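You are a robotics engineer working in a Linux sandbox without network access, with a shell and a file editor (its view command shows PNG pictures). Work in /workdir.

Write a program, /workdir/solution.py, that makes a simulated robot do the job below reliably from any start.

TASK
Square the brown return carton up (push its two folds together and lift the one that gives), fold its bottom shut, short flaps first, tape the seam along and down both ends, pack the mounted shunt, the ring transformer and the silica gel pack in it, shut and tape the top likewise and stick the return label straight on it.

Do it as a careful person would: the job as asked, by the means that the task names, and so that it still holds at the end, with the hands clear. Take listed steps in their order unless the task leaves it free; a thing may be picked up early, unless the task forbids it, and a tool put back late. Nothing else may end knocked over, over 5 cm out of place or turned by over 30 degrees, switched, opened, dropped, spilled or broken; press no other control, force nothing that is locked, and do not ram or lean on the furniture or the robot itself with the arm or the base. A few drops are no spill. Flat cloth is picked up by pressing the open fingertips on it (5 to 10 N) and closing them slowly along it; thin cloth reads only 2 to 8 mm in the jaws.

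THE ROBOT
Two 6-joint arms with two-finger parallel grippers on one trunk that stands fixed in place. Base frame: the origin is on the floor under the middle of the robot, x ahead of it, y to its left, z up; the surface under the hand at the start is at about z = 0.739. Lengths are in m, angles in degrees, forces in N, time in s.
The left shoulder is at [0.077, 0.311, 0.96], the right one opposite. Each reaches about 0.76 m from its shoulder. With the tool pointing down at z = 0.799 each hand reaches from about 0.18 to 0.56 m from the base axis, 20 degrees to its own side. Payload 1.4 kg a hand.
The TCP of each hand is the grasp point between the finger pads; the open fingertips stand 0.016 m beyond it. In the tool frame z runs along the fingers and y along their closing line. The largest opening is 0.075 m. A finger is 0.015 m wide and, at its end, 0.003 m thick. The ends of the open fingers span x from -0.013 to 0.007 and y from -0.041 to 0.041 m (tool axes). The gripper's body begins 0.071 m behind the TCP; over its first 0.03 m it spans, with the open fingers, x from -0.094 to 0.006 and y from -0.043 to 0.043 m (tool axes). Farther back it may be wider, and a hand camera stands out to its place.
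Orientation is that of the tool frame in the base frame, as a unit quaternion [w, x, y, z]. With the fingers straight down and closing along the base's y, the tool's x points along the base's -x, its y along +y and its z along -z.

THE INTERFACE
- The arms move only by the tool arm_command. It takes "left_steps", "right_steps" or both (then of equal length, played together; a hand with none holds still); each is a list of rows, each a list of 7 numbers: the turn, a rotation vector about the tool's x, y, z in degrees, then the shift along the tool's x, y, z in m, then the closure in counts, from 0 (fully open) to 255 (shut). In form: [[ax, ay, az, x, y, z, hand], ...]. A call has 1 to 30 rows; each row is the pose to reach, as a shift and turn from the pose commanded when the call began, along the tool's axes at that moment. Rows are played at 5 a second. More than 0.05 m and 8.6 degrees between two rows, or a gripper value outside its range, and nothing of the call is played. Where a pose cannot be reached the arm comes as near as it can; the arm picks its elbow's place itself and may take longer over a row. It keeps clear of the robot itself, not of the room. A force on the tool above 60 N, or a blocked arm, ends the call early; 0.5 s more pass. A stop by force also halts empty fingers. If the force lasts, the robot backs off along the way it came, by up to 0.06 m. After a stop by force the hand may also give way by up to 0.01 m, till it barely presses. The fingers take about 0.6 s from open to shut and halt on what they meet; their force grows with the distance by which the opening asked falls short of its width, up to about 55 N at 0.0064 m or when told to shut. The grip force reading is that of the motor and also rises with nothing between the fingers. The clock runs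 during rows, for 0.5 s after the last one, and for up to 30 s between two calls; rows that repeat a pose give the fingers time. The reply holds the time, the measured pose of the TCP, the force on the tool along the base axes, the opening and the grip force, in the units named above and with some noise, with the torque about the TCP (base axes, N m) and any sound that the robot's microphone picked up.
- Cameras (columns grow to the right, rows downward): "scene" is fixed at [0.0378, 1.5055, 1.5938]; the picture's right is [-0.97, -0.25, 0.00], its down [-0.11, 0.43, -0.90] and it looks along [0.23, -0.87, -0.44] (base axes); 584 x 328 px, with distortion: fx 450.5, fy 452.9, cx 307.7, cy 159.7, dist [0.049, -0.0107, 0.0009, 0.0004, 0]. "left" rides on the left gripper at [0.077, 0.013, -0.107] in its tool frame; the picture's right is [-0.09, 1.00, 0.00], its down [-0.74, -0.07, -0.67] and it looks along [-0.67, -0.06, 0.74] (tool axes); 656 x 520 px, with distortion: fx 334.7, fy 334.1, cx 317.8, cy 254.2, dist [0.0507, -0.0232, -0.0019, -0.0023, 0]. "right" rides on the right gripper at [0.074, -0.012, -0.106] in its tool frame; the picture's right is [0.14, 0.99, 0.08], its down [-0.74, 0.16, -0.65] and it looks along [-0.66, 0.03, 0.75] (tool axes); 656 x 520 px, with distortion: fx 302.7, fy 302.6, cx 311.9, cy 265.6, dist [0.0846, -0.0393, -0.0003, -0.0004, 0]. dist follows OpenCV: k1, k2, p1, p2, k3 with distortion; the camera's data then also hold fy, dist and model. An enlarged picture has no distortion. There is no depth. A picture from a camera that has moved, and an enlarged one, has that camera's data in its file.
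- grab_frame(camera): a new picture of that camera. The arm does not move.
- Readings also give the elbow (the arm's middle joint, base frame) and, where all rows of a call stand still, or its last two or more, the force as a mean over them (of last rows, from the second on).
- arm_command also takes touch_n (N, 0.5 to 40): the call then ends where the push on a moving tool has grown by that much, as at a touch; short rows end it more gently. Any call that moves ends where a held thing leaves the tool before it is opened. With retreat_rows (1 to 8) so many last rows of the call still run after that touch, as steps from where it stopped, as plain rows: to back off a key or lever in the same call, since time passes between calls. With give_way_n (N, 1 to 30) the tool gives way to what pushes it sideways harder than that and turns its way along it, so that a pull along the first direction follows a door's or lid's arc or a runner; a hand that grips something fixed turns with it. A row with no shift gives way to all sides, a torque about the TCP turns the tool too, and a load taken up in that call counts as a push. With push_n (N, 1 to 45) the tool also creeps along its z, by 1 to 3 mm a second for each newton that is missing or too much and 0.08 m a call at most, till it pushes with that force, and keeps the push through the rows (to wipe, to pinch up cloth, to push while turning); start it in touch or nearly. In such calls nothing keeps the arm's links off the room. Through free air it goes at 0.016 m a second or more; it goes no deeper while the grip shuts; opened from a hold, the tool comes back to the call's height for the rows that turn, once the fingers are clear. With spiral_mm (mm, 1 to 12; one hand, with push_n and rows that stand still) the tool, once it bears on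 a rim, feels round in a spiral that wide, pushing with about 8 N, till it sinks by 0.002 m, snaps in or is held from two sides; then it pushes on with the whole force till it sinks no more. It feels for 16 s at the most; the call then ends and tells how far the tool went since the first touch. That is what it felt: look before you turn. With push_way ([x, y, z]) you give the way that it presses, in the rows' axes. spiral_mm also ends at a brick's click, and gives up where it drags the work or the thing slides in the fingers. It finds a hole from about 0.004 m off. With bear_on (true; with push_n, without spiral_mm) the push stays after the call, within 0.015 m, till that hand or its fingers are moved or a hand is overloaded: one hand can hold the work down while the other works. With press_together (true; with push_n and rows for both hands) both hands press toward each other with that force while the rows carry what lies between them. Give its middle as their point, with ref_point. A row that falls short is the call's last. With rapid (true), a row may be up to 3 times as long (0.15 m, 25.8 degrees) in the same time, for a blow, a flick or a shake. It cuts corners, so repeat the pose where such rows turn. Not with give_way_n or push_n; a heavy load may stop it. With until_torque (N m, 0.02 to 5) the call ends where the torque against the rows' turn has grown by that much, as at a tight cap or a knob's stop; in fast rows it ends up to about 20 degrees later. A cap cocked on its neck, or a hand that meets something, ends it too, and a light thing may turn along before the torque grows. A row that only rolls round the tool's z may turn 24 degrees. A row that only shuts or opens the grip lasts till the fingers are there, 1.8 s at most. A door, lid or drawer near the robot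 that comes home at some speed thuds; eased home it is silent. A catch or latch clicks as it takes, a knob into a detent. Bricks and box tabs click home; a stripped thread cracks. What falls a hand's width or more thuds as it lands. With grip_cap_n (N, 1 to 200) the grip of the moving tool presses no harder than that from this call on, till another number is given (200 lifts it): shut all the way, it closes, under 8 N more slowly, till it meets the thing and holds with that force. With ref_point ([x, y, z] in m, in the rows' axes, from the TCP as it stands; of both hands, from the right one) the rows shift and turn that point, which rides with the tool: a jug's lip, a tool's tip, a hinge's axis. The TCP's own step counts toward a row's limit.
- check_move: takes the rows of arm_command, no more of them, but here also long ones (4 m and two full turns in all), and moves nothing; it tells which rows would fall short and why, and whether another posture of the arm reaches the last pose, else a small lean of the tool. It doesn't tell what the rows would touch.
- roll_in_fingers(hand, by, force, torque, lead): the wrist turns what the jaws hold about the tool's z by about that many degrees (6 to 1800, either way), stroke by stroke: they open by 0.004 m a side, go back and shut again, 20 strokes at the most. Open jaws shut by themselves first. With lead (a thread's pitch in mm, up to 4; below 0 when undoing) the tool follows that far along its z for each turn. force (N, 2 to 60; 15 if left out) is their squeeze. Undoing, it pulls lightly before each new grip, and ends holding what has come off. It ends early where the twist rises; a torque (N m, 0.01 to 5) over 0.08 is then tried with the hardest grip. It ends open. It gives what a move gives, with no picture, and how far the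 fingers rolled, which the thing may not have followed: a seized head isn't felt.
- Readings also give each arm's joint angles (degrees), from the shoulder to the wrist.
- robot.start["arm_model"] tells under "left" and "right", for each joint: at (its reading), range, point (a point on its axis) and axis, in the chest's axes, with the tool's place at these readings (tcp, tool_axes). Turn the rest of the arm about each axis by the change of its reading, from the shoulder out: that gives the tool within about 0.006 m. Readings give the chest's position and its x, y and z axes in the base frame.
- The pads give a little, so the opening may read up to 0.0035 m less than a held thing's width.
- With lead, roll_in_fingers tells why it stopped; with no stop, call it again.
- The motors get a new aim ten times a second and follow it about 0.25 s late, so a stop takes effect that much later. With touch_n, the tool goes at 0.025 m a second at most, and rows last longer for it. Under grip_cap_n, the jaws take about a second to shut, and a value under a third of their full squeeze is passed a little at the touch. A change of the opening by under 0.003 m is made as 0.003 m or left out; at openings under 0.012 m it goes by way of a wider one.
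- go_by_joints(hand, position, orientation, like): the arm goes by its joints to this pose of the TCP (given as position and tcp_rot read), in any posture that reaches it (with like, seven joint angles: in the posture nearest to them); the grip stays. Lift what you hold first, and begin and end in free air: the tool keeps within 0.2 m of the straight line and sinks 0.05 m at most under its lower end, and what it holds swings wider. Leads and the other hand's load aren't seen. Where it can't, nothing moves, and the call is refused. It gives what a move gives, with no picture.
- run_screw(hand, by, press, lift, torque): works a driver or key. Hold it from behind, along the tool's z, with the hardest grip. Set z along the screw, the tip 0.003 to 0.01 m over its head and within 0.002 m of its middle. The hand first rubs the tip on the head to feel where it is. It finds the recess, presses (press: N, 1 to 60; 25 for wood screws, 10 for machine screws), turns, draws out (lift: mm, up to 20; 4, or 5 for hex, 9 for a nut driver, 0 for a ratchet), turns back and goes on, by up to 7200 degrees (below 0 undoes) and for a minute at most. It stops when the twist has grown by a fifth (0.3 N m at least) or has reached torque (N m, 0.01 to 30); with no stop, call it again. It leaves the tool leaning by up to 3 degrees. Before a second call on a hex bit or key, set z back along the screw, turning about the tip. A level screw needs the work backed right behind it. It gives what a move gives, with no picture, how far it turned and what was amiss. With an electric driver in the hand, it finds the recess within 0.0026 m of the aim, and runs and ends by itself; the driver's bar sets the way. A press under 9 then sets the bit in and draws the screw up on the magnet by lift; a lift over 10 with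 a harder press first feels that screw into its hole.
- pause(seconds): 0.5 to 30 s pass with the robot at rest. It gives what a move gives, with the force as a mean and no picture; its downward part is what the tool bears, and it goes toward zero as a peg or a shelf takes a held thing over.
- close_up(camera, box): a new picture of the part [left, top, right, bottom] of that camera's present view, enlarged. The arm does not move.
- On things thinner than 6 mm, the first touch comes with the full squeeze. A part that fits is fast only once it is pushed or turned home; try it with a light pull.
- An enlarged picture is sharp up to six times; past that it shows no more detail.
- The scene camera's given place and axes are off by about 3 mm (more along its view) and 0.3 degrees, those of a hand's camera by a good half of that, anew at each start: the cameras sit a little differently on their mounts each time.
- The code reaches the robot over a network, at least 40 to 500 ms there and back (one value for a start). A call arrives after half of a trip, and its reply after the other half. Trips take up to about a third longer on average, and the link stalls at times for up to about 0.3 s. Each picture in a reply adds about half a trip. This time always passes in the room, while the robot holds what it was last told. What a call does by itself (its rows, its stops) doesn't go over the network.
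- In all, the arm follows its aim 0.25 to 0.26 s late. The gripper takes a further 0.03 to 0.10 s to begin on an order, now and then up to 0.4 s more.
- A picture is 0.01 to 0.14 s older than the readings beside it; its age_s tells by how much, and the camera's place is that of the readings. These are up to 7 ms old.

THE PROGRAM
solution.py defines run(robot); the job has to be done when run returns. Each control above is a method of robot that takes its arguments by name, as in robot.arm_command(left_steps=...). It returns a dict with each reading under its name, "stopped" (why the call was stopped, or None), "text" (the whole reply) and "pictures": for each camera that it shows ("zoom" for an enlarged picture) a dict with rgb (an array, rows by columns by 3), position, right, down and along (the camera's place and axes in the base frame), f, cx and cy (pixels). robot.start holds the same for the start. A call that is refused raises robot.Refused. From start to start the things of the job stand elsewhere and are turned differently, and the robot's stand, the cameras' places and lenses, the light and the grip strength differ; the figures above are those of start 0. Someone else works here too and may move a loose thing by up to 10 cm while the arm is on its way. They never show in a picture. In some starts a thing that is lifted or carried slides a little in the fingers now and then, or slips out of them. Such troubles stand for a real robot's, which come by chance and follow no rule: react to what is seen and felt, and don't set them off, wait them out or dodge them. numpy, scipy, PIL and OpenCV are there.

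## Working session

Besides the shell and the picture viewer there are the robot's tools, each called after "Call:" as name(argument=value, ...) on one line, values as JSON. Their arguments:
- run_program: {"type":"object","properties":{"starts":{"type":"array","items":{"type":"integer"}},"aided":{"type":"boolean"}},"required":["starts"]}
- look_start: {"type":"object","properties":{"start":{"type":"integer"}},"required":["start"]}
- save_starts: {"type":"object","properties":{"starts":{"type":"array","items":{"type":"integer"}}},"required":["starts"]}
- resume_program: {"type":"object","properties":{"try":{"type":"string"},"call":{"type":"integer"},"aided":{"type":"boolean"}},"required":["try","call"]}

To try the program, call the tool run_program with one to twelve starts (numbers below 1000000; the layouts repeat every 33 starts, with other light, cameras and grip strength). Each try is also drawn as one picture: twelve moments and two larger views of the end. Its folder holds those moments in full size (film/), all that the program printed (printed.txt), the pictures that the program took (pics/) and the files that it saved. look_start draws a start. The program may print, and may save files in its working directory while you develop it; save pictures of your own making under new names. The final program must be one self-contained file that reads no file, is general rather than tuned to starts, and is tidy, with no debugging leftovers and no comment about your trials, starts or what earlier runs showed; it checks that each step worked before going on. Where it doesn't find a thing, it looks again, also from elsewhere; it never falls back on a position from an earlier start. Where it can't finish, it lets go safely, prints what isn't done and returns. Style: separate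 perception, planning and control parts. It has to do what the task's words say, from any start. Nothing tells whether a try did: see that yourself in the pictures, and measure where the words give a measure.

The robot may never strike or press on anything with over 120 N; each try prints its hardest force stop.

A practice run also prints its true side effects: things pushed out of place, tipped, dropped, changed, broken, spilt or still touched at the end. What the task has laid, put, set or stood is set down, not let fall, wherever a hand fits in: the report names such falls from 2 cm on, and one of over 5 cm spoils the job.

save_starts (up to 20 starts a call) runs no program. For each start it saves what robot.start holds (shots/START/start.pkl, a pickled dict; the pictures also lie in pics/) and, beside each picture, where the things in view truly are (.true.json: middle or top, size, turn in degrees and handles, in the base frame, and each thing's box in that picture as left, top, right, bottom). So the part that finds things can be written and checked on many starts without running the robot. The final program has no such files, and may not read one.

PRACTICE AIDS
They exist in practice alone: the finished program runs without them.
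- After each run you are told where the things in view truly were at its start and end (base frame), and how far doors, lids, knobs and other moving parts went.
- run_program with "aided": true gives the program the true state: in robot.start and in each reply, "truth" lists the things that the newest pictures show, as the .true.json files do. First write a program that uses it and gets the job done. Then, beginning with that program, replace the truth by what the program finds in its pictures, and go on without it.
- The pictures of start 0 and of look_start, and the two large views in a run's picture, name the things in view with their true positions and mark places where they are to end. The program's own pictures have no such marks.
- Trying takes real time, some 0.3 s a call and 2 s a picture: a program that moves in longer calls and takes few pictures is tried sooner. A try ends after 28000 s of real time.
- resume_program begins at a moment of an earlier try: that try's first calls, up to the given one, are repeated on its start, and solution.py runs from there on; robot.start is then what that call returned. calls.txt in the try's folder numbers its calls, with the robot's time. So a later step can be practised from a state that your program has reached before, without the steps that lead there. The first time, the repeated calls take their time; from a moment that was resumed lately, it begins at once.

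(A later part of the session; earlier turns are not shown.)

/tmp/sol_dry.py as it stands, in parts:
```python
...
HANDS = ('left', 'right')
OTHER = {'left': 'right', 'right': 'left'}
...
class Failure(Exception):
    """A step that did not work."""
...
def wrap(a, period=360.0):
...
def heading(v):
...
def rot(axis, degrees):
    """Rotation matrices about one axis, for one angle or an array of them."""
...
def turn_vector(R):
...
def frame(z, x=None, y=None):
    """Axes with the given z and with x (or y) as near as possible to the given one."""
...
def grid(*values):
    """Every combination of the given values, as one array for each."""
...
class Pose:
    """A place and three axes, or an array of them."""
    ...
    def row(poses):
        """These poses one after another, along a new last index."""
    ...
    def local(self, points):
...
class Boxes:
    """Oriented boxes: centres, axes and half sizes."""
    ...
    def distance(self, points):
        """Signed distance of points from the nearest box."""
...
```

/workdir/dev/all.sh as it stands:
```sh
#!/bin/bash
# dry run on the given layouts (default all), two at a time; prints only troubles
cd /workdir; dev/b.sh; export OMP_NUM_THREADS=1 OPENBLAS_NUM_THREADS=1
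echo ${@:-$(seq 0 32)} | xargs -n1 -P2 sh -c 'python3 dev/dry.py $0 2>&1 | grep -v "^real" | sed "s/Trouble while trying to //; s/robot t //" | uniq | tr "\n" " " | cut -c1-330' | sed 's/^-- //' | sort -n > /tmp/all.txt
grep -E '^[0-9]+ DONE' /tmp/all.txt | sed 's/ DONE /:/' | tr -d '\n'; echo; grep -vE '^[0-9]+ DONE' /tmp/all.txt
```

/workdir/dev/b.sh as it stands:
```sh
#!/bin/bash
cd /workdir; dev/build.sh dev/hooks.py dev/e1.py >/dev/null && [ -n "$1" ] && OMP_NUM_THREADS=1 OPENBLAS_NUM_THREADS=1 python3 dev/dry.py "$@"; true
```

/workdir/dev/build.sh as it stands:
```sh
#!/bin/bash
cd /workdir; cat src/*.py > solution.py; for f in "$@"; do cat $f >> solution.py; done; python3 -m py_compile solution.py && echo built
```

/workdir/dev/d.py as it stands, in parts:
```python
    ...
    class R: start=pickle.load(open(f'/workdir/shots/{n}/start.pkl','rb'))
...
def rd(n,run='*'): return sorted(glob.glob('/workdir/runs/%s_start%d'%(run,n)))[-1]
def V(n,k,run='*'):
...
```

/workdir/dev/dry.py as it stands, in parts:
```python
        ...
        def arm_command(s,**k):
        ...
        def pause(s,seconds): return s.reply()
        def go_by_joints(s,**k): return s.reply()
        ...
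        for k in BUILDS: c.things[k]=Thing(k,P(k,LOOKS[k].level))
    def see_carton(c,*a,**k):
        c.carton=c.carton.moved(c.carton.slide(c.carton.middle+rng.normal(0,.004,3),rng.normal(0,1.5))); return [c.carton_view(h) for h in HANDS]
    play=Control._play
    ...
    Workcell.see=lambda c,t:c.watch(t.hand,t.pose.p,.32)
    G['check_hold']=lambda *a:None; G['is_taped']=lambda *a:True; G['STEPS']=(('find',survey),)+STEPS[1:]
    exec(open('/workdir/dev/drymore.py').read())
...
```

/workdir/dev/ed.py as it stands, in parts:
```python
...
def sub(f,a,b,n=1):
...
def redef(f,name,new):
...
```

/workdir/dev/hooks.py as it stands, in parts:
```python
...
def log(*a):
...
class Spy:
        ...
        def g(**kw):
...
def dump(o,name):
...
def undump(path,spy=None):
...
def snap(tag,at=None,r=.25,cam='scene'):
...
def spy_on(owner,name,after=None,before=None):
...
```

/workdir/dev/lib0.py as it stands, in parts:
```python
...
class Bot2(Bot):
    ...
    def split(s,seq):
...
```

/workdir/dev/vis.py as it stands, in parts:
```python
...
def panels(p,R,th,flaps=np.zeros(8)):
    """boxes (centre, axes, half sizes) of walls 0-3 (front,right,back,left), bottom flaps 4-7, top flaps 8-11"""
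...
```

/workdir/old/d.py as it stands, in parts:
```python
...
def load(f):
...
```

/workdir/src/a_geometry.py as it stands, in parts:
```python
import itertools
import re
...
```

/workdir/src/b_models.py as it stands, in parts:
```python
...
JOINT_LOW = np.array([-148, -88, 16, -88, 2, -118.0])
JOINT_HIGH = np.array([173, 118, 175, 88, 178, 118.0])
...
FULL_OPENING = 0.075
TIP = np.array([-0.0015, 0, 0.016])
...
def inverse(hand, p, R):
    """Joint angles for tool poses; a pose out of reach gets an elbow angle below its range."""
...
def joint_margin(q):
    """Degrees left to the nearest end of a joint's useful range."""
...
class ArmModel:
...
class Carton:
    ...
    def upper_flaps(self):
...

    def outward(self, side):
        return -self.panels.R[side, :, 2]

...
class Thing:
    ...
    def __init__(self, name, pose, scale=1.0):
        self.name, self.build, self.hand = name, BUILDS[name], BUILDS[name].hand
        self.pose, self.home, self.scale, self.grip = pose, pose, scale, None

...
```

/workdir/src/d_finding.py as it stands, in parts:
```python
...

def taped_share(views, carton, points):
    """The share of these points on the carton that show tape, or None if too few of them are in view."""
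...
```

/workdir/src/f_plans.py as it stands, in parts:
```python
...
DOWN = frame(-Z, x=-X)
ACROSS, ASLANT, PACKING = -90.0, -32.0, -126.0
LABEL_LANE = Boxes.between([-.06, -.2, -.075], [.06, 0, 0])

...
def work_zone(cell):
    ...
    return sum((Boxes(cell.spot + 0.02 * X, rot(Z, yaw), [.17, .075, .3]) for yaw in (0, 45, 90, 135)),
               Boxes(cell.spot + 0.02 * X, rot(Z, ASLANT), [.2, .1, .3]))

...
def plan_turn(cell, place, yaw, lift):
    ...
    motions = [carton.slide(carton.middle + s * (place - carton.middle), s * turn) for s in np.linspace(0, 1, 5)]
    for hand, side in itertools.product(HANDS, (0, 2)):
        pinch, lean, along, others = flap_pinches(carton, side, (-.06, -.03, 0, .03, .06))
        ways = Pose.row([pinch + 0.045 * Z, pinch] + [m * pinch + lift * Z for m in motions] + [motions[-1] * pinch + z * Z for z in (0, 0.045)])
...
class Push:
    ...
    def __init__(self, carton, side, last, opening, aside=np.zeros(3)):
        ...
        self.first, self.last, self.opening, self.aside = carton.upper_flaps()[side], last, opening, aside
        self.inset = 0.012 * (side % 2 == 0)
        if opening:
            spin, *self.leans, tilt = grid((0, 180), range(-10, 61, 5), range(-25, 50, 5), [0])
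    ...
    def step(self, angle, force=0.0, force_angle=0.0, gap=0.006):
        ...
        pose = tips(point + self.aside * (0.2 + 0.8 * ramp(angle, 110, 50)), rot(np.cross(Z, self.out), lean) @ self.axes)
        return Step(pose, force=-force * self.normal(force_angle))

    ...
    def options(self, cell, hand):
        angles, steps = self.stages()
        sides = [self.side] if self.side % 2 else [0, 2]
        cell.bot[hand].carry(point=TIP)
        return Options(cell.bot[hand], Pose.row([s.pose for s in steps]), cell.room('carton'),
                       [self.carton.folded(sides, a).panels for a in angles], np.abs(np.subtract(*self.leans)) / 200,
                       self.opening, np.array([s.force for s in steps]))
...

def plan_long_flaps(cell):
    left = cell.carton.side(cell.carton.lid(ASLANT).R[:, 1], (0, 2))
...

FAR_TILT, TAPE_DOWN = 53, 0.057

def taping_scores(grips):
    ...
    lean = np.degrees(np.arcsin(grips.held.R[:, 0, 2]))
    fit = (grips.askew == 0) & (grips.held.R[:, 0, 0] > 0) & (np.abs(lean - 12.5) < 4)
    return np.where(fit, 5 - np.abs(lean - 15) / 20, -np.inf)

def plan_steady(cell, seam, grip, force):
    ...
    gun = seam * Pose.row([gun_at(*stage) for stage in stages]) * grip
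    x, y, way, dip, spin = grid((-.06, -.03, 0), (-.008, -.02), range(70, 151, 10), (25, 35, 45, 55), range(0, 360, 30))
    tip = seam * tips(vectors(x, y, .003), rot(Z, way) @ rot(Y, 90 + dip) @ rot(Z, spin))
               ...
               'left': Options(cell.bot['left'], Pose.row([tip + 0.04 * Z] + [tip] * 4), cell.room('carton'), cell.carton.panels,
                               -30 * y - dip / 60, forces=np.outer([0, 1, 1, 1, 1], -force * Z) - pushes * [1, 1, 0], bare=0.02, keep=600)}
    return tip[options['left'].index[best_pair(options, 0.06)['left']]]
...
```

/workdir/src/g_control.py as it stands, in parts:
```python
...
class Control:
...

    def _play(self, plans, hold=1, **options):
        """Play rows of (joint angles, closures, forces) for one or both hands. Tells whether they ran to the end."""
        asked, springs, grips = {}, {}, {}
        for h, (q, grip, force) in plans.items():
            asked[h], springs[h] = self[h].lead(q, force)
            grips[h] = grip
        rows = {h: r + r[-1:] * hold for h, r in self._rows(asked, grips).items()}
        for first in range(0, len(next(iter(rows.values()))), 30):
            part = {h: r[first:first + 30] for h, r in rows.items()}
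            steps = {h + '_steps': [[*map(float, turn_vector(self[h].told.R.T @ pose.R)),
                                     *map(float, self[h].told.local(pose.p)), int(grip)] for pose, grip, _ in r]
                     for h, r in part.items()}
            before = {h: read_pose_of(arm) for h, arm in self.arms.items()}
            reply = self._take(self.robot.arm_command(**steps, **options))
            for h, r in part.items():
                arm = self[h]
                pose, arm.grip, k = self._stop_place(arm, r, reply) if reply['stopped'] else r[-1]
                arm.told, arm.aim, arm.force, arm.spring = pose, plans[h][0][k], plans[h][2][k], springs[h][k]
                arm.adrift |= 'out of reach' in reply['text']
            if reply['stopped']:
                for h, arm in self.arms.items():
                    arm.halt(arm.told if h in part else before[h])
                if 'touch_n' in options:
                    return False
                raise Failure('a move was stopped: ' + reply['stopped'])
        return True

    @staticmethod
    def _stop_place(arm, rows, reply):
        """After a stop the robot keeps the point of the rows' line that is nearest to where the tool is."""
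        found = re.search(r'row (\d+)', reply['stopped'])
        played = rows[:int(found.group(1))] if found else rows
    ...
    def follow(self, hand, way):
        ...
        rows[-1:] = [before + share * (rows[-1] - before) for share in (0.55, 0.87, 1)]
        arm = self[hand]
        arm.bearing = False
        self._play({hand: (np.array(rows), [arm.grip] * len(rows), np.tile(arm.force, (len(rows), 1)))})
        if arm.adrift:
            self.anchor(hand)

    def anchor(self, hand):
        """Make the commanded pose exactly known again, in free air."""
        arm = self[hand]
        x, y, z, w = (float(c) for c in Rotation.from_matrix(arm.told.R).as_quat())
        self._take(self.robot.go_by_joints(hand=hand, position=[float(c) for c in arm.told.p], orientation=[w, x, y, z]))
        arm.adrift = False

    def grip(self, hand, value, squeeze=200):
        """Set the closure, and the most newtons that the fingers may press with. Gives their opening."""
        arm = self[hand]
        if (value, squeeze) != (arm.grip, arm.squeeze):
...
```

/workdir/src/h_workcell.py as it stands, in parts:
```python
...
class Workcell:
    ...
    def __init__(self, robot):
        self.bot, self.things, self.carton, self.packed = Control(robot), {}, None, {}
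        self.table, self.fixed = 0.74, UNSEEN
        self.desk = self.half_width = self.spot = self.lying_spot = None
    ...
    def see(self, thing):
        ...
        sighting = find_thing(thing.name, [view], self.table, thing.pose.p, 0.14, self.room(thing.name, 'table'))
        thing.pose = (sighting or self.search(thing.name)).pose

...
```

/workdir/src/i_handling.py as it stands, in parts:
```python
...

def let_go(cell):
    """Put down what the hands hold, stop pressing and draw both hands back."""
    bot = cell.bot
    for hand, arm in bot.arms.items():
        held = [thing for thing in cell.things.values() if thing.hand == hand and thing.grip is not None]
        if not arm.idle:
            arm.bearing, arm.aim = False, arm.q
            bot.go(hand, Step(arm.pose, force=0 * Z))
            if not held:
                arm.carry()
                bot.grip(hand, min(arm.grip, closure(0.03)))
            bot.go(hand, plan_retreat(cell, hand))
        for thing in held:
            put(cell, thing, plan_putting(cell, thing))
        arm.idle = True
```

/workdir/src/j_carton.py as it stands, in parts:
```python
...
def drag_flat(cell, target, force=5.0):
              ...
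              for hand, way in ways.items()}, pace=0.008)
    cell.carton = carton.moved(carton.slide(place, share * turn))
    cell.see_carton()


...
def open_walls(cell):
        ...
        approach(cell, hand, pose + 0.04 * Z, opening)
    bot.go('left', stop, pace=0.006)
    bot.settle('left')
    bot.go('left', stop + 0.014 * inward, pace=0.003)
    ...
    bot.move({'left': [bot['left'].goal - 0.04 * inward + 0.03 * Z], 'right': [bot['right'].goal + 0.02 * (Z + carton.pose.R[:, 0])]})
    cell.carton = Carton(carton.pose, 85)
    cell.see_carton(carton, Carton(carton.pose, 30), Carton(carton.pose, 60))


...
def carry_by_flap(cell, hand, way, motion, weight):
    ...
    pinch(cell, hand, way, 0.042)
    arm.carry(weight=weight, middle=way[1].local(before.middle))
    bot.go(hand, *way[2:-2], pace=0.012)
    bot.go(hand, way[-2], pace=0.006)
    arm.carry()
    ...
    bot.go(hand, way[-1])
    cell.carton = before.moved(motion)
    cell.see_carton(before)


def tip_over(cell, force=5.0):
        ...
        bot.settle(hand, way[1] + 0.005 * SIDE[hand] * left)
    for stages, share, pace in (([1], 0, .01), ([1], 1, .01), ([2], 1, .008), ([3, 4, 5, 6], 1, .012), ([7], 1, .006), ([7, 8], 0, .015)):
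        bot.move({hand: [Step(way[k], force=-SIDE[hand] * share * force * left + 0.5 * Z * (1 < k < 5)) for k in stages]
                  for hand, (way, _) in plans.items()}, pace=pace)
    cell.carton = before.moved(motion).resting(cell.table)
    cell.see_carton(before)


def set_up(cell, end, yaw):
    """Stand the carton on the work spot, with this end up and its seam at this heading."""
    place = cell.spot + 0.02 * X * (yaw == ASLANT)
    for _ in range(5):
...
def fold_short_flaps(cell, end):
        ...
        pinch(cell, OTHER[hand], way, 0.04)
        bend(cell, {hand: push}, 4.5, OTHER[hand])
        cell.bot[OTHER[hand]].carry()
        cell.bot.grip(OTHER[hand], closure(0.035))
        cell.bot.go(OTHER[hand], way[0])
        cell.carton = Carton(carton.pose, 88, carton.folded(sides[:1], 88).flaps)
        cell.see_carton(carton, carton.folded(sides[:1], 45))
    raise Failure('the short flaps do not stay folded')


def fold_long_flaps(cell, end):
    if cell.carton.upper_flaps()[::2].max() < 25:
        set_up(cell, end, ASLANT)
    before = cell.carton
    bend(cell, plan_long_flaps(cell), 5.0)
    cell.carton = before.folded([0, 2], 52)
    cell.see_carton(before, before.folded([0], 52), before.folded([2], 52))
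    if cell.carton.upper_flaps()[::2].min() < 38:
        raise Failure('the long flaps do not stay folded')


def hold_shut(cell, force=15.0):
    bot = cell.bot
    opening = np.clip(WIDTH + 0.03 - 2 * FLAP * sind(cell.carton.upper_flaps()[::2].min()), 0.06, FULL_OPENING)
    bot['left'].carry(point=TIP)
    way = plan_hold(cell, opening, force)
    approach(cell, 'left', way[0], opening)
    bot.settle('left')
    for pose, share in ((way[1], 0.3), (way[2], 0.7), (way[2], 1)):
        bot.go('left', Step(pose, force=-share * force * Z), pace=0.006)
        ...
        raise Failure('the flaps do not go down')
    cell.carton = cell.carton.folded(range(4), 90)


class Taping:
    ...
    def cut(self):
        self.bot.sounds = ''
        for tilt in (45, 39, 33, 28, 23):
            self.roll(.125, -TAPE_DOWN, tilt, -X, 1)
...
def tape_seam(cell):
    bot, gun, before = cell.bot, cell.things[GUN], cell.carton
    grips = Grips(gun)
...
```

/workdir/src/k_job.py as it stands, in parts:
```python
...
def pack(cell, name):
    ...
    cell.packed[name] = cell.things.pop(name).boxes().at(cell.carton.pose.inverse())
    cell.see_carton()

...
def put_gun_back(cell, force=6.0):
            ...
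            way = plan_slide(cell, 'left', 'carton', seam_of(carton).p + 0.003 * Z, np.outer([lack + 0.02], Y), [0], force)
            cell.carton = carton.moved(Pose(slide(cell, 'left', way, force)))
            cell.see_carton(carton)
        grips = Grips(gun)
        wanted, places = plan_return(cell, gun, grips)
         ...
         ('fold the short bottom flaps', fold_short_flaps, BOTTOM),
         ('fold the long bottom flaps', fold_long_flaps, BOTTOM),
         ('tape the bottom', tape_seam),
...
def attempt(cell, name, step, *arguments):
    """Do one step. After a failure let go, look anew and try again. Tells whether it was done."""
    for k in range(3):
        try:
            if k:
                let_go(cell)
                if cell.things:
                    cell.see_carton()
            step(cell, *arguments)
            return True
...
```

View /workdir/dev/m.png

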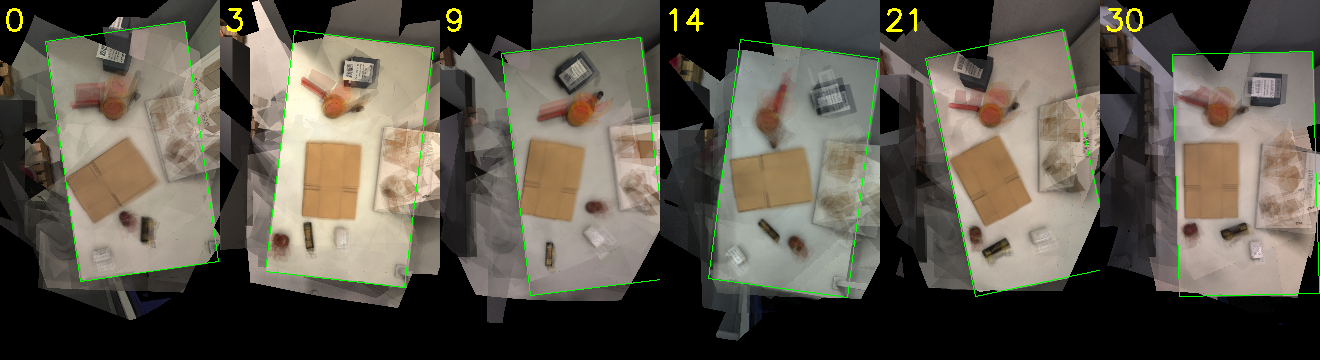

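```bash
cd /workdir && cat > /tmp/e.py <<'E'
exec(open('/workdir/dev/ed.py').read())
sub('d','''def taped_share(''','''def rim_evidence(views, panels):
    """How many more of the panels' rim points lie on an edge than would by chance."""
    total = 0.0
    for view in views:
        index, _, *rims = visible_rims(view, panels)
        if len(index):
            total += (rim_scores(view, *rims, 2).max(1) - 0.4).sum()
    return total


def search_flaps(views, carton):
    """The carton with each upper flap at the angle that agrees best with the pictures."""
    for side in (0, 2, 1, 3):
        states = [carton] + [carton.folded([side], angle) for angle in range(-18, 124, 3)]
        scores = np.array([rim_evidence(views, state.panels) for state in states])
        carton = states[np.argmax(scores + 4 * (np.arange(len(states)) == 0))]
    return carton


def taped_share(''')
E
python3 /tmp/e.py; cat > dev/tflap.py <<'E'
exec(open('/workdir/dev/d.py').read())
rng=np.random.default_rng(0)
for n in map(int,sys.argv[1:]):
    lg=open(rd(n)+'/log.txt').read().split('\n'); pairs=sorted({tuple(map(int,m.groups())) for l in lg for m in [re.search(r'FIT \[(\d+), (\d+)\]',l)] if m})
    for p in pairs:
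        D=[V(n,k) for k in p]; vs=[d[0] for d in D]; t=D[1][2] or D[0][2]
        if t is None or t.upper_end is None: continue
        s=rng.integers(4); a=t.upper_flaps()[s]; g=t.folded([s],a+45 if a<40 else a-45)
        c,f=fit_carton(vs,g); t0=time.time(); c2=search_flaps(vs,c); dt=time.time()-t0; c3,f3=fit_carton(vs,c2)
        print(n,p,t.upper_flaps().round(),'%.2f'%f.share,(c.upper_flaps()-t.upper_flaps()).round(),(c2.upper_flaps()-t.upper_flaps()).round(),'%.2f'%f3.share,(c3.upper_flaps()-t.upper_flaps()).round(),'%.1fs'%dt)
E
python3 dev/tflap.py 30 14
```

```text
30 (156, 158) [ 0. -0.  1.  0.] 0.72 [ 3.  2. -1. 49.] [ 3.  2. -1.  3.] 0.85 [ 3.  2. -1. -1.] 1.7s
30 (187, 189) [ 1. 94. -1.  0.] 0.75 [ 3.  0. 45.  0.] [ 3.  0. -2.  0.] 0.84 [ 3.  0. -1.  0.] 1.6s
30 (202, 204) [-0. 94. -1.  0.] 0.69 [ 4. -0. 45. -1.] [ 4. -0. -2. -1.] 0.82 [ 4.  0. -2. -0.] 1.6s
30 (228, 230) [ 0. 93. -1. 88.] 0.74 [  3. -32.  -2.  -1.] [ 3. -0. -2. -1.] 0.83 [ 3. -1. -2. -1.] 1.6s
30 (244, 246) [ 1. 93. -1. 88.] 0.74 [  1. -46.  -0.  -0.] [ 1. -3.  1. -4.] 0.84 [ 1.  1. -0. -0.] 1.6s
30 (264, 266) [39. 93.  6. 92.] 0.65 [50. -1. -0.  0.] [-6. -1. -0.  0.] 0.83 [-1.  1. -0.  0.] 1.4s
30 (268, 270) [39. 93.  6. 92.] 0.68 [49. -0. -0. -1.] [-0. -0. -0. -1.] 0.84 [ 3. -0.  0. -1.] 1.5s
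30 (286, 288) [53. 93.  8. 88.] 0.86 [-25.   1.  -2.  -0.] [-25.   1.  -2.  -0.] 0.88 [-21.   0.  -2.  -1.] 1.5s
30 (307, 309) [53. 93.  8. 88.] 0.74 [-31.  -0.  -4.  -2.] [-2. -0. -2. -2.] 0.83 [-0. -0. -2. -2.] 1.5s
14 (150, 152) [ 0. -0.  1.  0.] 0.73 [ 1.  1. -2. 48.] [ 1.  1. -2.  3.] 0.82 [ 1. -0. -1.  1.] 1.5s
14 (180, 182) [ 0. 91. -1.  0.] 0.76 [ 2.  0. 45.  1.] [ 2.  0. -2.  1.] 0.83 [ 2.  1. -0.  1.] 1.6s
14 (206, 208) [ 1. 88. -1. 89.] 0.66 [  2.  -1.  -2. -39.] [ 2. -1. -2. -2.] 0.74 [ 2. -1. -2. -0.] 1.6s
14 (222, 224) [ 1. 88. -1. 89.] 0.66 [ 0.  0. 46. -0.] [ 0.  0.  1. -0.] 0.87 [0. 1. 1. 0.] 1.4s
14 (243, 245) [52. 89. 52. 89.] 0.60 [  0.  -2. -44.  -3.] [ 0. -2. -4. -3.] 0.76 [ 2. -1. -1. -3.] 1.4s
14 (321, 323) [90. 90. 90. 90.] 0.68 [  1.   0.  -1. -43.] [ 1.  0. -1. 15.] 0.68 [ 1.  0. -6.  7.] 1.3s
14 (328, 331) [90. 90. 90. 90.] 0.53 [ -6.  -8. -35.  -7.] [-69.  -8. -21. -57.] 0.58 [-69.  -8. -31. -58.] 1.6s
14 (367, 369) [90. 90. 90. 90.] 0.61 [ -2. -12. -37.  -7.] [ -2. -12. -37.  -7.] 0.60 [ -4. -14. -36.  -8.] 1.6s
```

```bash
cd /workdir && cat > /tmp/g.py <<'E'
exec(open('/workdir/dev/d.py').read())
for n in (14,30,9,21,3):
  for k,f,st,kw,o in pickle.load(open(rd(n)+'/log.pkl','rb')):
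    t=o.get('text','')
    if 'out of reach' in t or 'short' in t:
        print(n,k,st[-4:-2],[len(v) for a,v in kw.items() if 'steps' in a],[l[:420] for l in t.split('\n') if 'reach' in l or 'short' in l],o['stopped'])
E
python3 /tmp/g.py | head -20
```

```text
14 292 ['round_edge', 'roll'] [25] ['right hand out of reach, approached as far as the arm can: row 6 (row 6: the arm would meet the other arm; short by 0.011 m and 2.0 degrees)'] None
14 293 ['round_edge', 'roll'] [7] ['right hand out of reach, approached as far as the arm can: row 1 (row 1: the arm would meet the other arm; short by 0.004 m and 0.0 degrees)'] None
14 294 ['round_edge', 'roll'] [8] ['right hand out of reach, approached as far as the arm can: row 1 (row 1: the arm would meet the other arm; short by 0.008 m and 1.0 degrees)'] None
14 295 ['round_edge', 'roll'] [7] ['right hand out of reach, approached as far as the arm can: row 1 (row 1: the arm would meet the other arm; short by 0.007 m and 1.0 degrees)'] None
14 322 ['watch', 'travel'] [15] ['right hand out of reach, approached as far as the arm can: row 4 (row 4: joint 4 at its end (1 is at the shoulder); short by 0.023 m and 3.0 degrees)'] None
14 324 ['watch', 'travel'] [18] ['right hand out of reach, approached as far as the arm can: row 2 (row 2: joint 4 at its end (1 is at the shoulder); short by 0.009 m and 2.0 degrees)'] stopped in row 3 (right hand): the force on the tool passed its limit at 78 N (the readings are from after the stop); the commanded pose is now the measured one
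30 372 ['round_edge', 'roll'] [24] ['right hand out of reach, approached as far as the arm can: row 5 (row 5: the arm would meet the other arm; short by 0.003 m and 1.0 degrees)'] None
30 373 ['round_edge', 'roll'] [7] ['right hand out of reach, approached as far as the arm can: row 1 (row 1: the arm would meet the other arm; short by 0.004 m and 0.0 degrees)'] None
30 374 ['round_edge', 'roll'] [8] ['right hand out of reach, approached as far as the arm can: row 2 (row 2: the arm would meet the other arm; short by 0.014 m and 0.0 degrees)'] None
30 375 ['round_edge', 'roll'] [6] ['right hand out of reach, approached as far as the arm can: row 2 (row 2: the arm would meet the other arm; short by 0.004 m and 1.0 degrees)'] None
30 376 ['round_edge', 'roll'] [3] ['right hand out of reach, approached as far as the arm can: row 2 (row 2: the arm would meet the other arm; short by 0.007 m and 2.0 degrees)'] None
9 159 ['open_walls', 'go'] [22] ['right hand out of reach, approached as far as the arm can: row 10 (row 10: the arm would meet the other arm; short by 0.005 m and 0.0 degrees)'] None
21 89 ['open_walls', 'go'] [22] ['right hand out of reach, approached as far as the arm can: row 8 (row 8: the arm would meet the other arm; short by 0.007 m and 0.0 degrees)'] None
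21 119 ['open_walls', 'go'] [22] ['right hand out of reach, approached as far as the arm can: row 10 (row 10: the arm would meet the other arm; short by 0.009 m and 0.0 degrees)'] None
21 131 ['watch', 'travel'] [10] ['right hand out of reach, approached as far as the arm can: row 1 (row 1: joint 4 at its end (1 is at the shoulder); short by 0.009 m and 1.0 degrees)'] None
21 133 ['approach', 'travel'] [20] ['right hand out of reach, approached as far as the arm can: row 1 (row 1: joint 4 at its end (1 is at the shoulder); short by 0.031 m and 2.0 degrees)'] None
21 147 ['open_walls', 'go'] [30] ['right hand out of reach, approached as far as the arm can: row 2 (row 2: joint 4 at its end (1 is at the shoulder); short by 0.007 m and 0.0 degrees)'] None
21 149 ['open_walls', 'go'] [19] ['right hand out of reach, approached as far as the arm can: row 8 (row 8: joint 4 at its end (1 is at the shoulder); short by 0.012 m and 0.0 degrees)'] None
21 151 ['square_up', 'open_walls'] [5, 5] ['right hand out of reach, approached as far as the arm can: row 2 (row 2: joint 4 at its end (1 is at the shoulder); short by 0.02 m and 2.0 degrees)'] None
21 155 ['watch', 'travel'] [10] ['right hand out of reach, approached as far as the arm can: row 1 (row 1: joint 4 at its end (1 is at the shoulder); short by 0.027 m and 7.0 degrees)'] None
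```

```bash
cd /workdir && cat > dev/scan.py <<'E'
exec(open('/workdir/dev/d.py').read())
cell=undump('/workdir/runs/063_start14/4.ckpt')[0]
for h in HANDS: cell.bot[h].model.x=ArmModel.MEAN.copy()
gun=cell.things[GUN]; g=Grips(gun); lean=np.degrees(np.arcsin(g.held.R[:,0,2])).round(); c0=cell.carton.folded(range(4),90); print(cell.table)
cell.things={GUN:gun}; cell.fixed=Boxes()
st=[(-.155,-.05,0),(-.125,-.057,0),(-.125,-.014,0),(-.132,.018,0),(-.1,.011,0),(.06,.011,20),(.098,.011,20),(.11,.022,53),(.136,.018,53),(.125,-.016,53),(.125,-.057,53),(.125,-.057,33),(.15,-.05,40)]
F=np.array([0*X,6*X,6*X,0*X,-6*Z,-6*Z,-6*Z,0*X,0*X,-6*X,-6*X,-6*X,0*X])
def ev(x,y,yaw,ln,show=False,pair=True):
    cell.carton=c0.moved(c0.slide(np.array([x,y,0]),wrap(yaw-heading(c0.pose.R[:,0]),180))); S=seam_of(cell.carton)
    gun.grip=g.held[np.flatnonzero((g.askew==0)&(g.held.R[:,0,0]>0)&(lean==ln))[0]]; a=cell.bot['right']; load(a,gun)
    q=a.model.joints(S*Pose.row([gun_at(*s) for s in st])*gun.grip); qa=q+a.twist(q,F@S.R.T,a.point)+a.twist(q,a.weight*Z,a.middle)
    c,r=arm_balls(a.model,q,a.tool_balls()); d=ROBOT_BODY.distance(c)-r
    if show:
        for k in range(len(st)): print(st[k],q[k].round(),qa[k].round(),round(min(joint_margin(q[k]),joint_margin(qa[k]))),round(d[k].min()*1e3),d[k].argmin())
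    m=np.minimum(joint_margin(q),joint_margin(qa)); out=[m[:5].min(),m[5:].min(),d.min()*1e3]
    if pair: cell.bot['left'].carry(point=TIP); p=plan_steady(cell,S,gun.grip,13.); out+=[GAP[0]*1e3,*(S.local(p(TIP))*1e3)[:2],*GAP[1]]
    return np.round(out)
GAP=[0,0]; bp=best_pair
def best_pair(o,*a):
    r=bp(o,*a); GAP[:]=o['right'].gap,o['left'].margins[r['left']]; return r
E
cat > /tmp/g.py <<'E'
exec(open('/workdir/dev/scan.py').read())
print(ev(.46,-.04,-31,15,True))
for ln in (5,10,20,25,30): print(ln,ev(.46,-.04,-31,ln))
E
python3 /tmp/g.py
```

```text
0.7373743536231409
(-0.155, -0.05, 0) [  4.  33.  70.  13.  37. -21.] [  4.  31.  68.   9.  36. -21.] 28 131 64
(-0.125, -0.057, 0) [  6.  27.  81.   6.  39. -19.] [  8.  25.  81.  11.  31. -11.] 23 138 64
(-0.125, -0.014, 0) [  6.  27.  71.  16.  39. -19.] [  8.  25.  70.  21.  31. -11.] 23 138 64
(-0.132, 0.018, 0) [  5.  30.  58.  26.  39. -19.] [  5.  29.  57.  22.  38. -20.] 29 134 64
(-0.1, 0.011, 0) [  8.  23.  71.  19.  41. -18.] [  8.  23.  72.  19.  42. -19.] 33 142 64
(0.06, 0.011, 20) [ 42. -13. 114.   3.  78. -24.] [ 42. -12. 114.   5.  78. -23.] 51 149 64
(0.098, 0.011, 20) [ 49. -15. 115.   3.  86. -22.] [ 49. -14. 116.   6.  86. -21.] 49 131 65
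(0.11, 0.022, 53) [ 80. -10. 128. -18. 123. -48.] [ 80. -11. 127. -22. 123. -50.] 37 28 61
(0.136, 0.018, 53) [ 85.  -7. 127. -19. 127. -47.] [ 85.  -8. 125. -22. 128. -49.] 38 10 61
(0.125, -0.016, 53) [ 83.  -5. 133. -27. 125. -48.] [ 81.  -6. 133. -29. 132. -55.] 32 17 61
(0.125, -0.057, 53) [ 83.  -0. 139. -38. 125. -48.] [ 81.  -1. 139. -40. 132. -55.] 26 17 61
(0.125, -0.057, 33) [ 67. -12. 134. -19. 106. -30.] [ 66. -13. 133. -23. 114. -39.] 31 74 61
(0.15, -0.05, 40) [ 78.  -8. 133. -23. 118. -35.] [ 78.  -9. 132. -27. 119. -36.] 32 34 61
[ 23.  26.  10.  14. -62.  -7.  14. 105.  13.]
5 [ 21.  18.  24.  14. -62.  -7.  14. 105.  13.]
10 [ 21.  22.  16.  13. -62.  -7.  14. 105.  13.]
20 [ 15.  31.   6.  14. -62.  -7.  14. 105.  13.]
25 [-16.  29.   3.  15. -62.  -7.  14. 105.  13.]
30 [-26.  25.  -1.  15. -62.  -7.  14. 105.  13.]
```

```bash
cd /workdir && cat > /tmp/g.py <<'E'
exec(open('/workdir/dev/scan.py').read())
FAR_TILT=48; st=[(a,b,min(c,48)) for a,b,c in st]
M=[{h:undump(f)[0].bot[h].model.x for h in HANDS} for f in sorted(glob.glob('/workdir/runs/063*/1.ckpt'))]
t0=time.time()
for x,y,yaw in [(.45,-.04,-32),(.45,-.04,-26),(.45,-.04,-20),(.45,-.07,-26),(.45,-.07,-32),(.435,-.07,-24),(.47,-.04,-26),(.44,-.1,-26)]:
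    R=[]
    for m in M[:4]:
        for h in HANDS: cell.bot[h].model.x=m[h]
        R.append(ev(x,y,yaw,10))
    R=np.array(R).astype(int); print(x,y,yaw,'first',R[:,0],'second',R[:,1],'slab',R[:,2],'gap',R[:,3],'lm',R[:,6],'x',R[:,4],int(time.time()-t0))
E
python3 /tmp/g.py
```

```text
0.7373743536231409
0.45 -0.04 -32 first [25 23 22 23] second [25 24 23 24] slab [20 21 20 20] gap [22 21 21 21] lm [14 13 15 15] x [-61 -61 -61 -61] 1
0.45 -0.04 -26 first [19 18 17 18] second [17 17 16 17] slab [30 30 30 30] gap [17 17 17 17] lm [24 24 25 25] x [-62 -62 -62 -62] 3
0.45 -0.04 -20 first [14 13 12 13] second [11 11 10 10] slab [34 34 34 34] gap [33 33 33 33] lm [19 18 20 20] x [-61 -61 -61 -61] 5
0.45 -0.07 -26 first [16 14 13 14] second [12 11 11 11] slab [30 30 30 30] gap [25 25 17 17] lm [19 18 15 15] x [-61 -61 -62 -62] 6
0.45 -0.07 -32 first [21 19 19 19] second [18 18 17 18] slab [30 31 30 30] gap [15 15 15 15] lm [26 25 26 26] x [-62 -62 -62 -62] 8
0.435 -0.07 -24 first [14 13 12 13] second [9 9 8 9] slab [17 18 17 17] gap [20 20 23 23] lm [17 16 13 14] x [-31 -31 -61 -61] 9
0.47 -0.04 -26 first [19 18 17 18] second [18 18 17 18] slab [47 48 46 46] gap [25 25 25 25] lm [14 13 15 15] x [-61 -61 -61 -61] 11
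0.44 -0.1 -26 first [12 11 10 11] second [7 6 6 6] slab [28 29 29 29] gap [25 25 25 25] lm [15 14 16 17] x [-61 -61 -61 -61] 13
```

```bash
cd /workdir && cat > /tmp/e.py <<'E'
exec(open('/workdir/dev/ed.py').read())
# ---- plans
sub('f',"-90.0, -32.0, -126.0\n","-90.0, -28.0, -126.0\nTAPING_SHIFT = np.array([0.03, -0.04, 0])\n")
sub('f',"Boxes(cell.spot + 0.02 * X, rot(Z, ASLANT), [.2, .1, .3]))","Boxes(cell.spot + TAPING_SHIFT, rot(Z, ASLANT), [.19, .1, .3]))")
sub('f',"FAR_TILT, TAPE_DOWN = 53,","FAR_TILT, TAPE_DOWN = 48,")
sub('f',"(np.abs(lean - 12.5) < 4)\n    return np.where(fit, 5 - np.abs(lean - 15) / 20","(np.abs(lean - 10) < 6)\n    return np.where(fit, 5 - np.abs(lean - 10) / 8")
sub('f',"grid((-.06, -.03, 0), (-.008, -.02), range(70, 151, 10), (25, 35, 45, 55), range(0, 360, 30))","grid((-.07, -.055, -.04), (-.008, -.02), range(70, 151, 8), range(25, 56, 5), range(0, 360, 20))")
sub('f',"bare=0.02, keep=600)","bare=0.02, keep=1200)")
sub('f',"""    for hand, side in itertools.product(HANDS, (0, 2)):
        pinch,""","""    for hand, side in itertools.product(HANDS, carton.standing_sides()):
        pinch,""")
sub('b',"""    def outward(self, side):""","""    def standing_sides(self):
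        return [side for side in (0, 2) if self.upper_flaps()[side] < 25]

    def outward(self, side):""")
sub('f',"""        self.inset = 0.012 * (side % 2 == 0)
""","""        self.inset, self.downward = (0, 0) if side % 2 else (0.012, 22)
""")
sub('f',"force=-force * self.normal(force_angle))","force=-force * self.normal(max(force_angle, self.downward)))")
sub('f',"""        sides = [self.side] if self.side % 2 else [0, 2]
""","")
sub('f',"self.carton.folded(sides, a).panels","self.carton.folded([self.side], a).panels")
redef('f','plan_long_flaps','''
def plan_long_flap(cell, side):
    """The hand that folds a long flap, its push, and the other hand's way to back the opposite wall."""
    carton, out = cell.carton, -cell.carton.outward(side)
    hand = 'left' if out @ carton.lid(ASLANT).R[:, 1] < 0 else 'right'
    push = Push(carton, side, 93, LONG_FLAP_OPENINGS[hand])
    opening, arm = LONG_FLAP_OPENINGS[OTHER[hand]], cell.bot[OTHER[hand]]
    spin, lean, tilt = grid((0, 180), range(10, 71, 5), [0]) if opening else grid(range(0, 360, 30), range(10, 61, 10), range(-45, 46, 15))
    pose = tips(carton.panels.C[2 - side] + (HALF_HEIGHT[0] - 0.014) * Z + 0.005 * out,
                rot(np.cross(Z, out), lean) @ rot(out, tilt) @ frame(-Z, x=out) @ rot(Z, spin))
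    arm.carry(point=TIP)
    options = {hand: push.options(cell, hand), arm.hand: Options(
        arm, Pose.row([pose + 0.03 * out] + [pose] * 6), cell.room('carton'), carton.panels, np.abs(lean - 35) / 100, opening,
        [-s.force * [1, 1, 0] for s in push.stages()[1]], bare=0.025)}
    ranks = best_pair(options)
    push.choose(options[hand].index[ranks[hand]])
    return hand, push, options[arm.hand].ways[ranks[arm.hand]]
''')
sub('f',"def plan_long_flap(","LONG_FLAP_OPENINGS = {'left': 0, 'right': FULL_OPENING}\n\n\ndef plan_long_flap(")
# ---- control
redef('g','_play','''
    def _play(self, plans, hold=1, **options):
        """Play rows of (joint angles, closures, forces) for one or both hands. Tells whether they ran to the end."""
        asked, springs, grips = {}, {}, {}
        for h, (q, grip, force) in plans.items():
            asked[h], springs[h] = self[h].lead(q, force)
            grips[h] = grip
        rows = {h: r + r[-1:] * hold for h, r in self._rows(asked, grips).items()}
        for first in range(0, len(next(iter(rows.values()))), 30):
            part = {h: r[first:first + 30] for h, r in rows.items()}
            steps = {h + '_steps': [[*map(float, turn_vector(self[h].told.R.T @ pose.R)),
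                                     *map(float, self[h].told.local(pose.p)), int(grip)] for pose, grip, _ in r]
                     for h, r in part.items()}
            before = {h: read_pose_of(arm) for h, arm in self.arms.items()}
            reply = self._take(self.robot.arm_command(**steps, **options))
            short = re.search(r'(\\w+) hand out of reach\\D*(\\d+)', reply['text'])
            for h, r in part.items():
                arm, last = self[h], r[int(short.group(2)) - 1 if short else -1]
                arm.told, arm.grip, k = self._stop_place(arm, r, reply) if reply['stopped'] else last
                arm.aim, arm.force, arm.spring = plans[h][0][k], plans[h][2][k], springs[h][k]
            if reply['stopped']:
                for h, arm in self.arms.items():
                    arm.halt(arm.told if h in part else before[h])
                if 'touch_n' in options:
                    return False
                raise Failure('a move was stopped: ' + reply['stopped'])
            if short:
                self[short.group(1)].adrift = True
                raise Failure('the %s arm fell short' % short.group(1))
        return True
''')
sub('g',"""        arm = self[hand]
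        arm.bearing = False
        self._play({hand: (np.array(rows), [arm.grip] * len(rows), np.tile(arm.force, (len(rows), 1)))})
        if arm.adrift:
            self.anchor(hand)
""","""        arm = self[hand]
        arm.bearing = False
        self.anchor(hand)
        self._play({hand: (np.array(rows), [arm.grip] * len(rows), np.tile(arm.force, (len(rows), 1)))})
        self.anchor(hand)
""")
redef('g','anchor','''
    def anchor(self, hand):
        """Make the commanded pose exactly known again, in free air. Where the robot refuses, it is left for later."""
        arm = self[hand]
        if arm.adrift:
            x, y, z, w = (float(c) for c in Rotation.from_matrix(arm.told.R).as_quat())
            with contextlib.suppress(self.robot.Refused):
                self._take(self.robot.go_by_joints(hand=hand, position=[float(c) for c in arm.told.p], orientation=[w, x, y, z]))
                arm.adrift = False
''')
sub('a',"import itertools","import contextlib\nimport itertools")
# ---- workcell
sub('h',"self.table, self.fixed = 0.74, UNSEEN","self.table, self.fixed, self.doubts = 0.74, UNSEEN, []")
redef('h','see_carton','''
    def see_carton(self):
        """Fit the carton's state to new pictures, and give those. It may have slid, or be in one of the states in `doubts`."""
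        views = [self.carton_view(hand) for hand in HANDS]
        carton, fit = fit_carton(views, self.carton)
        if fit.share < 0.65:
            guesses = [search_carton(views, guess, 0.12, range(-45, 46, 9)) for guess in [self.carton] + self.doubts]
            carton, fit = max([(carton, fit)] + [fit_carton(views, guess) for guess in guesses], key=lambda f: f[1].share)
        if carton.upper_end is not None and self.carton.upper_flaps()[::2].min() < 80:
            guess = search_flaps(views, carton)
            if guess is not carton:
                carton, fit = fit_carton(views, guess, 0.005)
        if fit.share < 0.45:
            raise Failure('the carton was not found')
        self.carton, self.doubts = carton, []
        return views

    def expect(self, carton):
        """Look at the carton after work that should have left it in this state."""
        self.carton, self.doubts = carton, [self.carton] + [doubt for doubt in self.doubts if doubt is not carton]
        return self.see_carton()
''')
sub('h',"if carton.upper_end is not None and self.carton.upper_flaps()[::2].min() < 80:","if carton.upper_end is not None and carton.upper_flaps()[::2].min() < 75:")
# ---- handling
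sub('b',"self.pose, self.home, self.scale, self.grip = pose, pose, scale, None","self.pose, self.home, self.scale, self.grip, self.lost = pose, pose, scale, None, False")
redef('i','check_hold','''
def holds(cell, thing):
    """Tell by the fingers' opening whether a thing is in the hand. If not, it is taken to lie below."""
    arm = cell.bot[thing.hand]
    if 0.7 * thing.width() < arm.opening < thing.width() + 0.012:
        return True
    if thing.grip is not None:
        pose = arm.pose * thing.grip.inverse()
        thing.pose = Pose([*pose.p[:2], thing.home.p[2]], rot(Z, heading(pose.R[:, 0])))
    thing.grip, thing.lost = None, True
    arm.carry()
    return False


def check_hold(cell, thing):
    if not holds(cell, thing):
        raise Failure('the %s is not in the hand' % thing.name)
''')
redef('i','let_go','''
def let_go(cell):
    """Stop pressing, draw both hands back and put down what they hold."""
    bot = cell.bot
    bot.pause(1.0)
    held = [thing for thing in cell.things.values() if thing.grip is not None and holds(cell, thing)]
    busy = [arm for arm in bot.arms.values() if not arm.idle]
    for arm in busy:
        arm.bearing, arm.aim = False, np.clip(arm.q, JOINT_LOW + 1, JOINT_HIGH - 1)
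    if busy:
        bot.move({arm.hand: [Step(arm.goal, force=0 * Z)] for arm in busy})
    for arm in busy:
        if all(thing.hand != arm.hand for thing in held):
            arm.carry()
            bot.grip(arm.hand, min(arm.grip, closure(arm.opening + 0.025)))
        bot.go(arm.hand, plan_retreat(cell, arm.hand))
        arm.idle = True
    for thing in held:
        put(cell, thing, plan_putting(cell, thing))
        bot[thing.hand].idle = True


def look_anew(cell):
    if cell.things:
        cell.see_carton()
    for thing in cell.things.values():
        if thing.lost:
            cell.see(thing)
''')
sub('h',"thing.pose = (sighting or self.search(thing.name)).pose","thing.pose, thing.lost = (sighting or self.search(thing.name)).pose, False")
sub('k',"""                if cell.things:
                    cell.see_carton()
""","""                look_anew(cell)
""")
sub('k',"for k in range(3):\n        try:","for k in range(4):\n        try:")
sub('k',"""            cell.carton = carton.moved(Pose(slide(cell, 'left', way, force)))
            cell.see_carton(carton)
""","""            cell.expect(carton.moved(Pose(slide(cell, 'left', way, force))))
""")
# ---- carton
sub('j',"""    cell.carton = carton.moved(carton.slide(place, share * turn))
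    cell.see_carton()
""","""    cell.expect(carton.moved(carton.slide(place, share * turn)))
""")
sub('j',"""    cell.carton = Carton(carton.pose, 85)
    cell.see_carton(carton, Carton(carton.pose, 30), Carton(carton.pose, 60))
""","""    cell.expect(cell.doubts[-1])
""")
sub('j',"""    bot.go('left', stop, pace=0.006)
""","""    cell.doubts = [Carton(carton.pose, opening) for opening in (30, 60, 85)]
    bot.go('left', stop, pace=0.006)
""")
sub('j',"""    arm.carry(weight=weight, middle=way[1].local(before.middle))
""","""    arm.carry(weight=weight, middle=way[1].local(before.middle))
    cell.doubts = [before.moved(motion)]
""")
sub('j',"""    cell.carton = before.moved(motion)
    cell.see_carton(before)
""","""    cell.expect(cell.doubts[0])
""")
sub('j',"""    cell.carton = before.moved(motion).resting(cell.table)
    cell.see_carton(before)
""","""    cell.expect(cell.doubts[0])
""")
sub('j',"""    for stages, share, pace in (""","""    cell.doubts = [before.moved(motion).resting(cell.table)]
    for stages, share, pace in (""")
sub('j',"place = cell.spot + 0.02 * X * (yaw == ASLANT)","place = cell.spot + TAPING_SHIFT * (yaw == ASLANT)")
redef('j','bend','''
def bend(cell, hand, push, force, limit=16.0):
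    """Fold a flap with as much force as it turns out to need, crease it and let it come back. The other hand holds against."""
    bot, arm, holder = cell.bot, cell.bot[hand], cell.bot[OTHER[hand]]
    arm.carry(point=TIP)
    approach(cell, hand, push.step(push.first, gap=0.03).pose, push.opening)
    held_at, held_goal, aim = holder.pose(TIP), holder.goal, push.first + 15

    def go(*rows):
        steps = [push.step(*row) for row in rows]
        bot.move({hand: steps, holder.hand: [Step(held_goal, force=-step.force * [1, 1, 0]) for step in steps]}, pace=0.008)

    go((push.first,), (aim, 0.8 * force, push.first + 5))
    for _ in range(20):
        angle, radius = push.read(arm, (holder.pose(TIP) - held_at) * [1, 1, 0])
        if angle > push.last - 7 or radius < 0.025 or force >= limit:
            break
        force = float(np.clip(force + 0.13 * (aim - angle), 2, limit))
        aim = min(angle + 17, push.last)
        go(((angle + aim) / 2, force, angle), (aim, force, (angle + aim) / 2))
    bot.pause(2.5)
    go(*[(a, share * force, a) for a, share in zip(np.linspace(1, 0.55, 6) * aim, (.7, .5, .35, .2, 0, 0))])
    bot.go(hand, arm.goal + 0.03 * Z)
''')
sub('j',"""        bend(cell, {hand: push}, 4.5, OTHER[hand])
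""","""        cell.bot[OTHER[hand]].carry(point=way[1].local(push.hinge + 0.04 * Z))
        bend(cell, hand, push, 4.5)
""")
sub('j',"""        cell.carton = Carton(carton.pose, 88, carton.folded(sides[:1], 88).flaps)
        cell.see_carton(carton, carton.folded(sides[:1], 45))
""","""        cell.expect(Carton(carton.pose, 88, carton.folded(sides[:1], 88).flaps))
""")
redef('j','fold_long_flaps','''
def fold_long_flaps(cell, end):
    """One hand backs the opposite wall while the other folds; first the far flap."""
    for _ in range(4):
        if cell.carton.standing_sides():
            set_up(cell, end, ASLANT)
        carton = cell.carton
        far = carton.side(X + Y, (0, 2))
        sides = [side for side in (far, 2 - far) if carton.upper_flaps()[side] < 42]
        if not sides:
            return
        hand, push, way = plan_long_flap(cell, sides[0])
        approach(cell, OTHER[hand], way[0], LONG_FLAP_OPENINGS[OTHER[hand]])
        cell.bot.settle(OTHER[hand], way[1])
        bend(cell, hand, push, 5.0)
        cell.bot.go(OTHER[hand], way[0])
        cell.expect(carton.folded(sides[:1], 52))
    raise Failure('the long flaps do not stay folded')
''')
sub('j',"for tilt in (45, 39, 33, 28, 23):","for tilt in (41, 36, 31, 26, 21):")
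sub('j',"""    cell.carton = cell.carton.folded(range(4), 90)
""","""    cell.carton, cell.doubts = cell.carton.folded(range(4), 90), [cell.carton]
""")
sub('j',"bot, gun, before = cell.bot, cell.things[GUN], cell.carton","bot, gun = cell.bot, cell.things[GUN]")
sub('j',"cell.see_carton(before)","cell.see_carton()")
sub('dev/dry.py',"rng.normal(0,1.5))); return","rng.normal(0,1.5))); c.doubts=[]; return")
E
python3 /tmp/e.py; grep -n "see_carton(.\+)" src/*.py; dev/b.sh 14 && grep -E "PAIR|PLAN|FAIL" /tmp/dry/14/log.txt
```

```text
src/h_workcell.py:175:    def see_carton(self):
src/j_carton.py:311:    if not is_taped(cell, cell.see_carton()):
-- 14 DONE
real 22 cpu 22
robot t 1267
25 t49 PAIR plan_drag [28. 48. inf] [18. 85. inf] gap 137
34 t80 PAIR plan_drag [ 43. 101.  inf] [41. 81. inf] gap 40
59 t154 PLAN stand the carton up [16. 35. inf] ['right']
71 t195 PAIR plan_short_flap [ 25. 151.  11.] [ 21. 127.   3.] gap 31
93 t237 PAIR plan_short_flap [ 16. 129.  -0.] [ 35. 152.  44.] gap 74
116 t278 PLAN turn the carton [ 17. 118.  46.] ['left']
128 t313 PAIR plan_long_flap [ 26. 125.  14.] [18. 55. 14.] gap 74
145 t350 PAIR plan_long_flap [15. 90. 12.] [ 28. 137.  25.] gap 32
168 t403 PLAN hold the flaps down [ 32. 136.  inf] []
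173 t415 PAIR plan_steady [ 22. 111.  13.] [25. 33. inf] gap 21
221 t539 PAIR plan_tip_over [15. 92. 12.] [21. 53. 12.] gap 47
235 t578 PLAN stand the carton up [15. 30. inf] ['right']
249 t624 PLAN turn the carton [ 29. 127.  42.] ['right']
306 t772 PLAN turn the carton [ 27. 128.  42.] ['right']
318 t797 PAIR plan_short_flap [27. 60.  2.] [ 44. 142.  13.] gap 14
340 t840 PAIR plan_short_flap [ 32. 150.  44.] [30. 59. -1.] gap 51
363 t881 PLAN turn the carton [ 38. 119.  46.] ['left']
375 t913 PAIR plan_long_flap [ 44. 111.  13.] [19. 21. 11.] gap 80
391 t951 PAIR plan_long_flap [21. 81. 12.] [ 44. 112.  25.] gap 31
412 t993 PLAN hold the flaps down [ 49. 112.  inf] []
417 t1004 PAIR plan_steady [21. 94. 13.] [17. 33. inf] gap 17
480 t1187 PLAN press the label on [ 22. 110.  inf] ['right']
493 t1219 PLAN reach the carton [ 25. 104.  inf] []
```

```bash
cd /workdir && python3 - <<'E'
import json
L=json.load(open('dev/layouts.json'))
for n,d in {0:[.25,-.136,-8.25],3:[.25,.048,6.75],9:[.335,.016,-6.75],14:[.19,-.116,7.5],21:[.26,.01,-12],30:[.239,.029,-1.5]}.items(): L[str(n)]['desk']=d
json.dump(L,open('dev/layouts.json','w'))
E
time dev/all.sh
```

```text
0:1295 1:1292 2:1199 3:1261 4:1339 5:1349 6:1294 7:1281 8:1303 9:1285 10:1268 11:1263 12:1261 13:1339 14:1267 15:1277 16:1246 17:1270 18:1256 19:1304 20:1261 22:1233 23:1242 24:1284 25:1324 26:1397 27:1346 28:1301 29:1218 30:1201 31:1309 32:1243 
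21 stick the label on: the label cannot be taken to the carton. stick the label on: the label cannot be taken to the carton. FAILED 12 stick the label on 1155 
real	6m29.365s
user	11m58.739s
sys	0m35.415s
```

```bash
cd /workdir && cat > dev/e1.py <<'E'
SNAP={'open_walls','hold_shut','up_the_wall','down_the_wall','cut','set_down','pick','bend','tip_over'}
def extra(cell):
    def held(tag):
        def f(r,n,*a,**k):
            for t in cell.things.values():
                if t.grip is not None: snap('held_'+tag+'_'+t.name.split()[0],cam=t.hand)
        return f
    spy_on(globals(),'pick',held('pick')); spy_on(globals(),'hold_shut',held('hold')); spy_on(Taping,'cut',held('cut')); spy_on(globals(),'load',held('load'))
E
dev/b.sh
```

```text
(no output)
```

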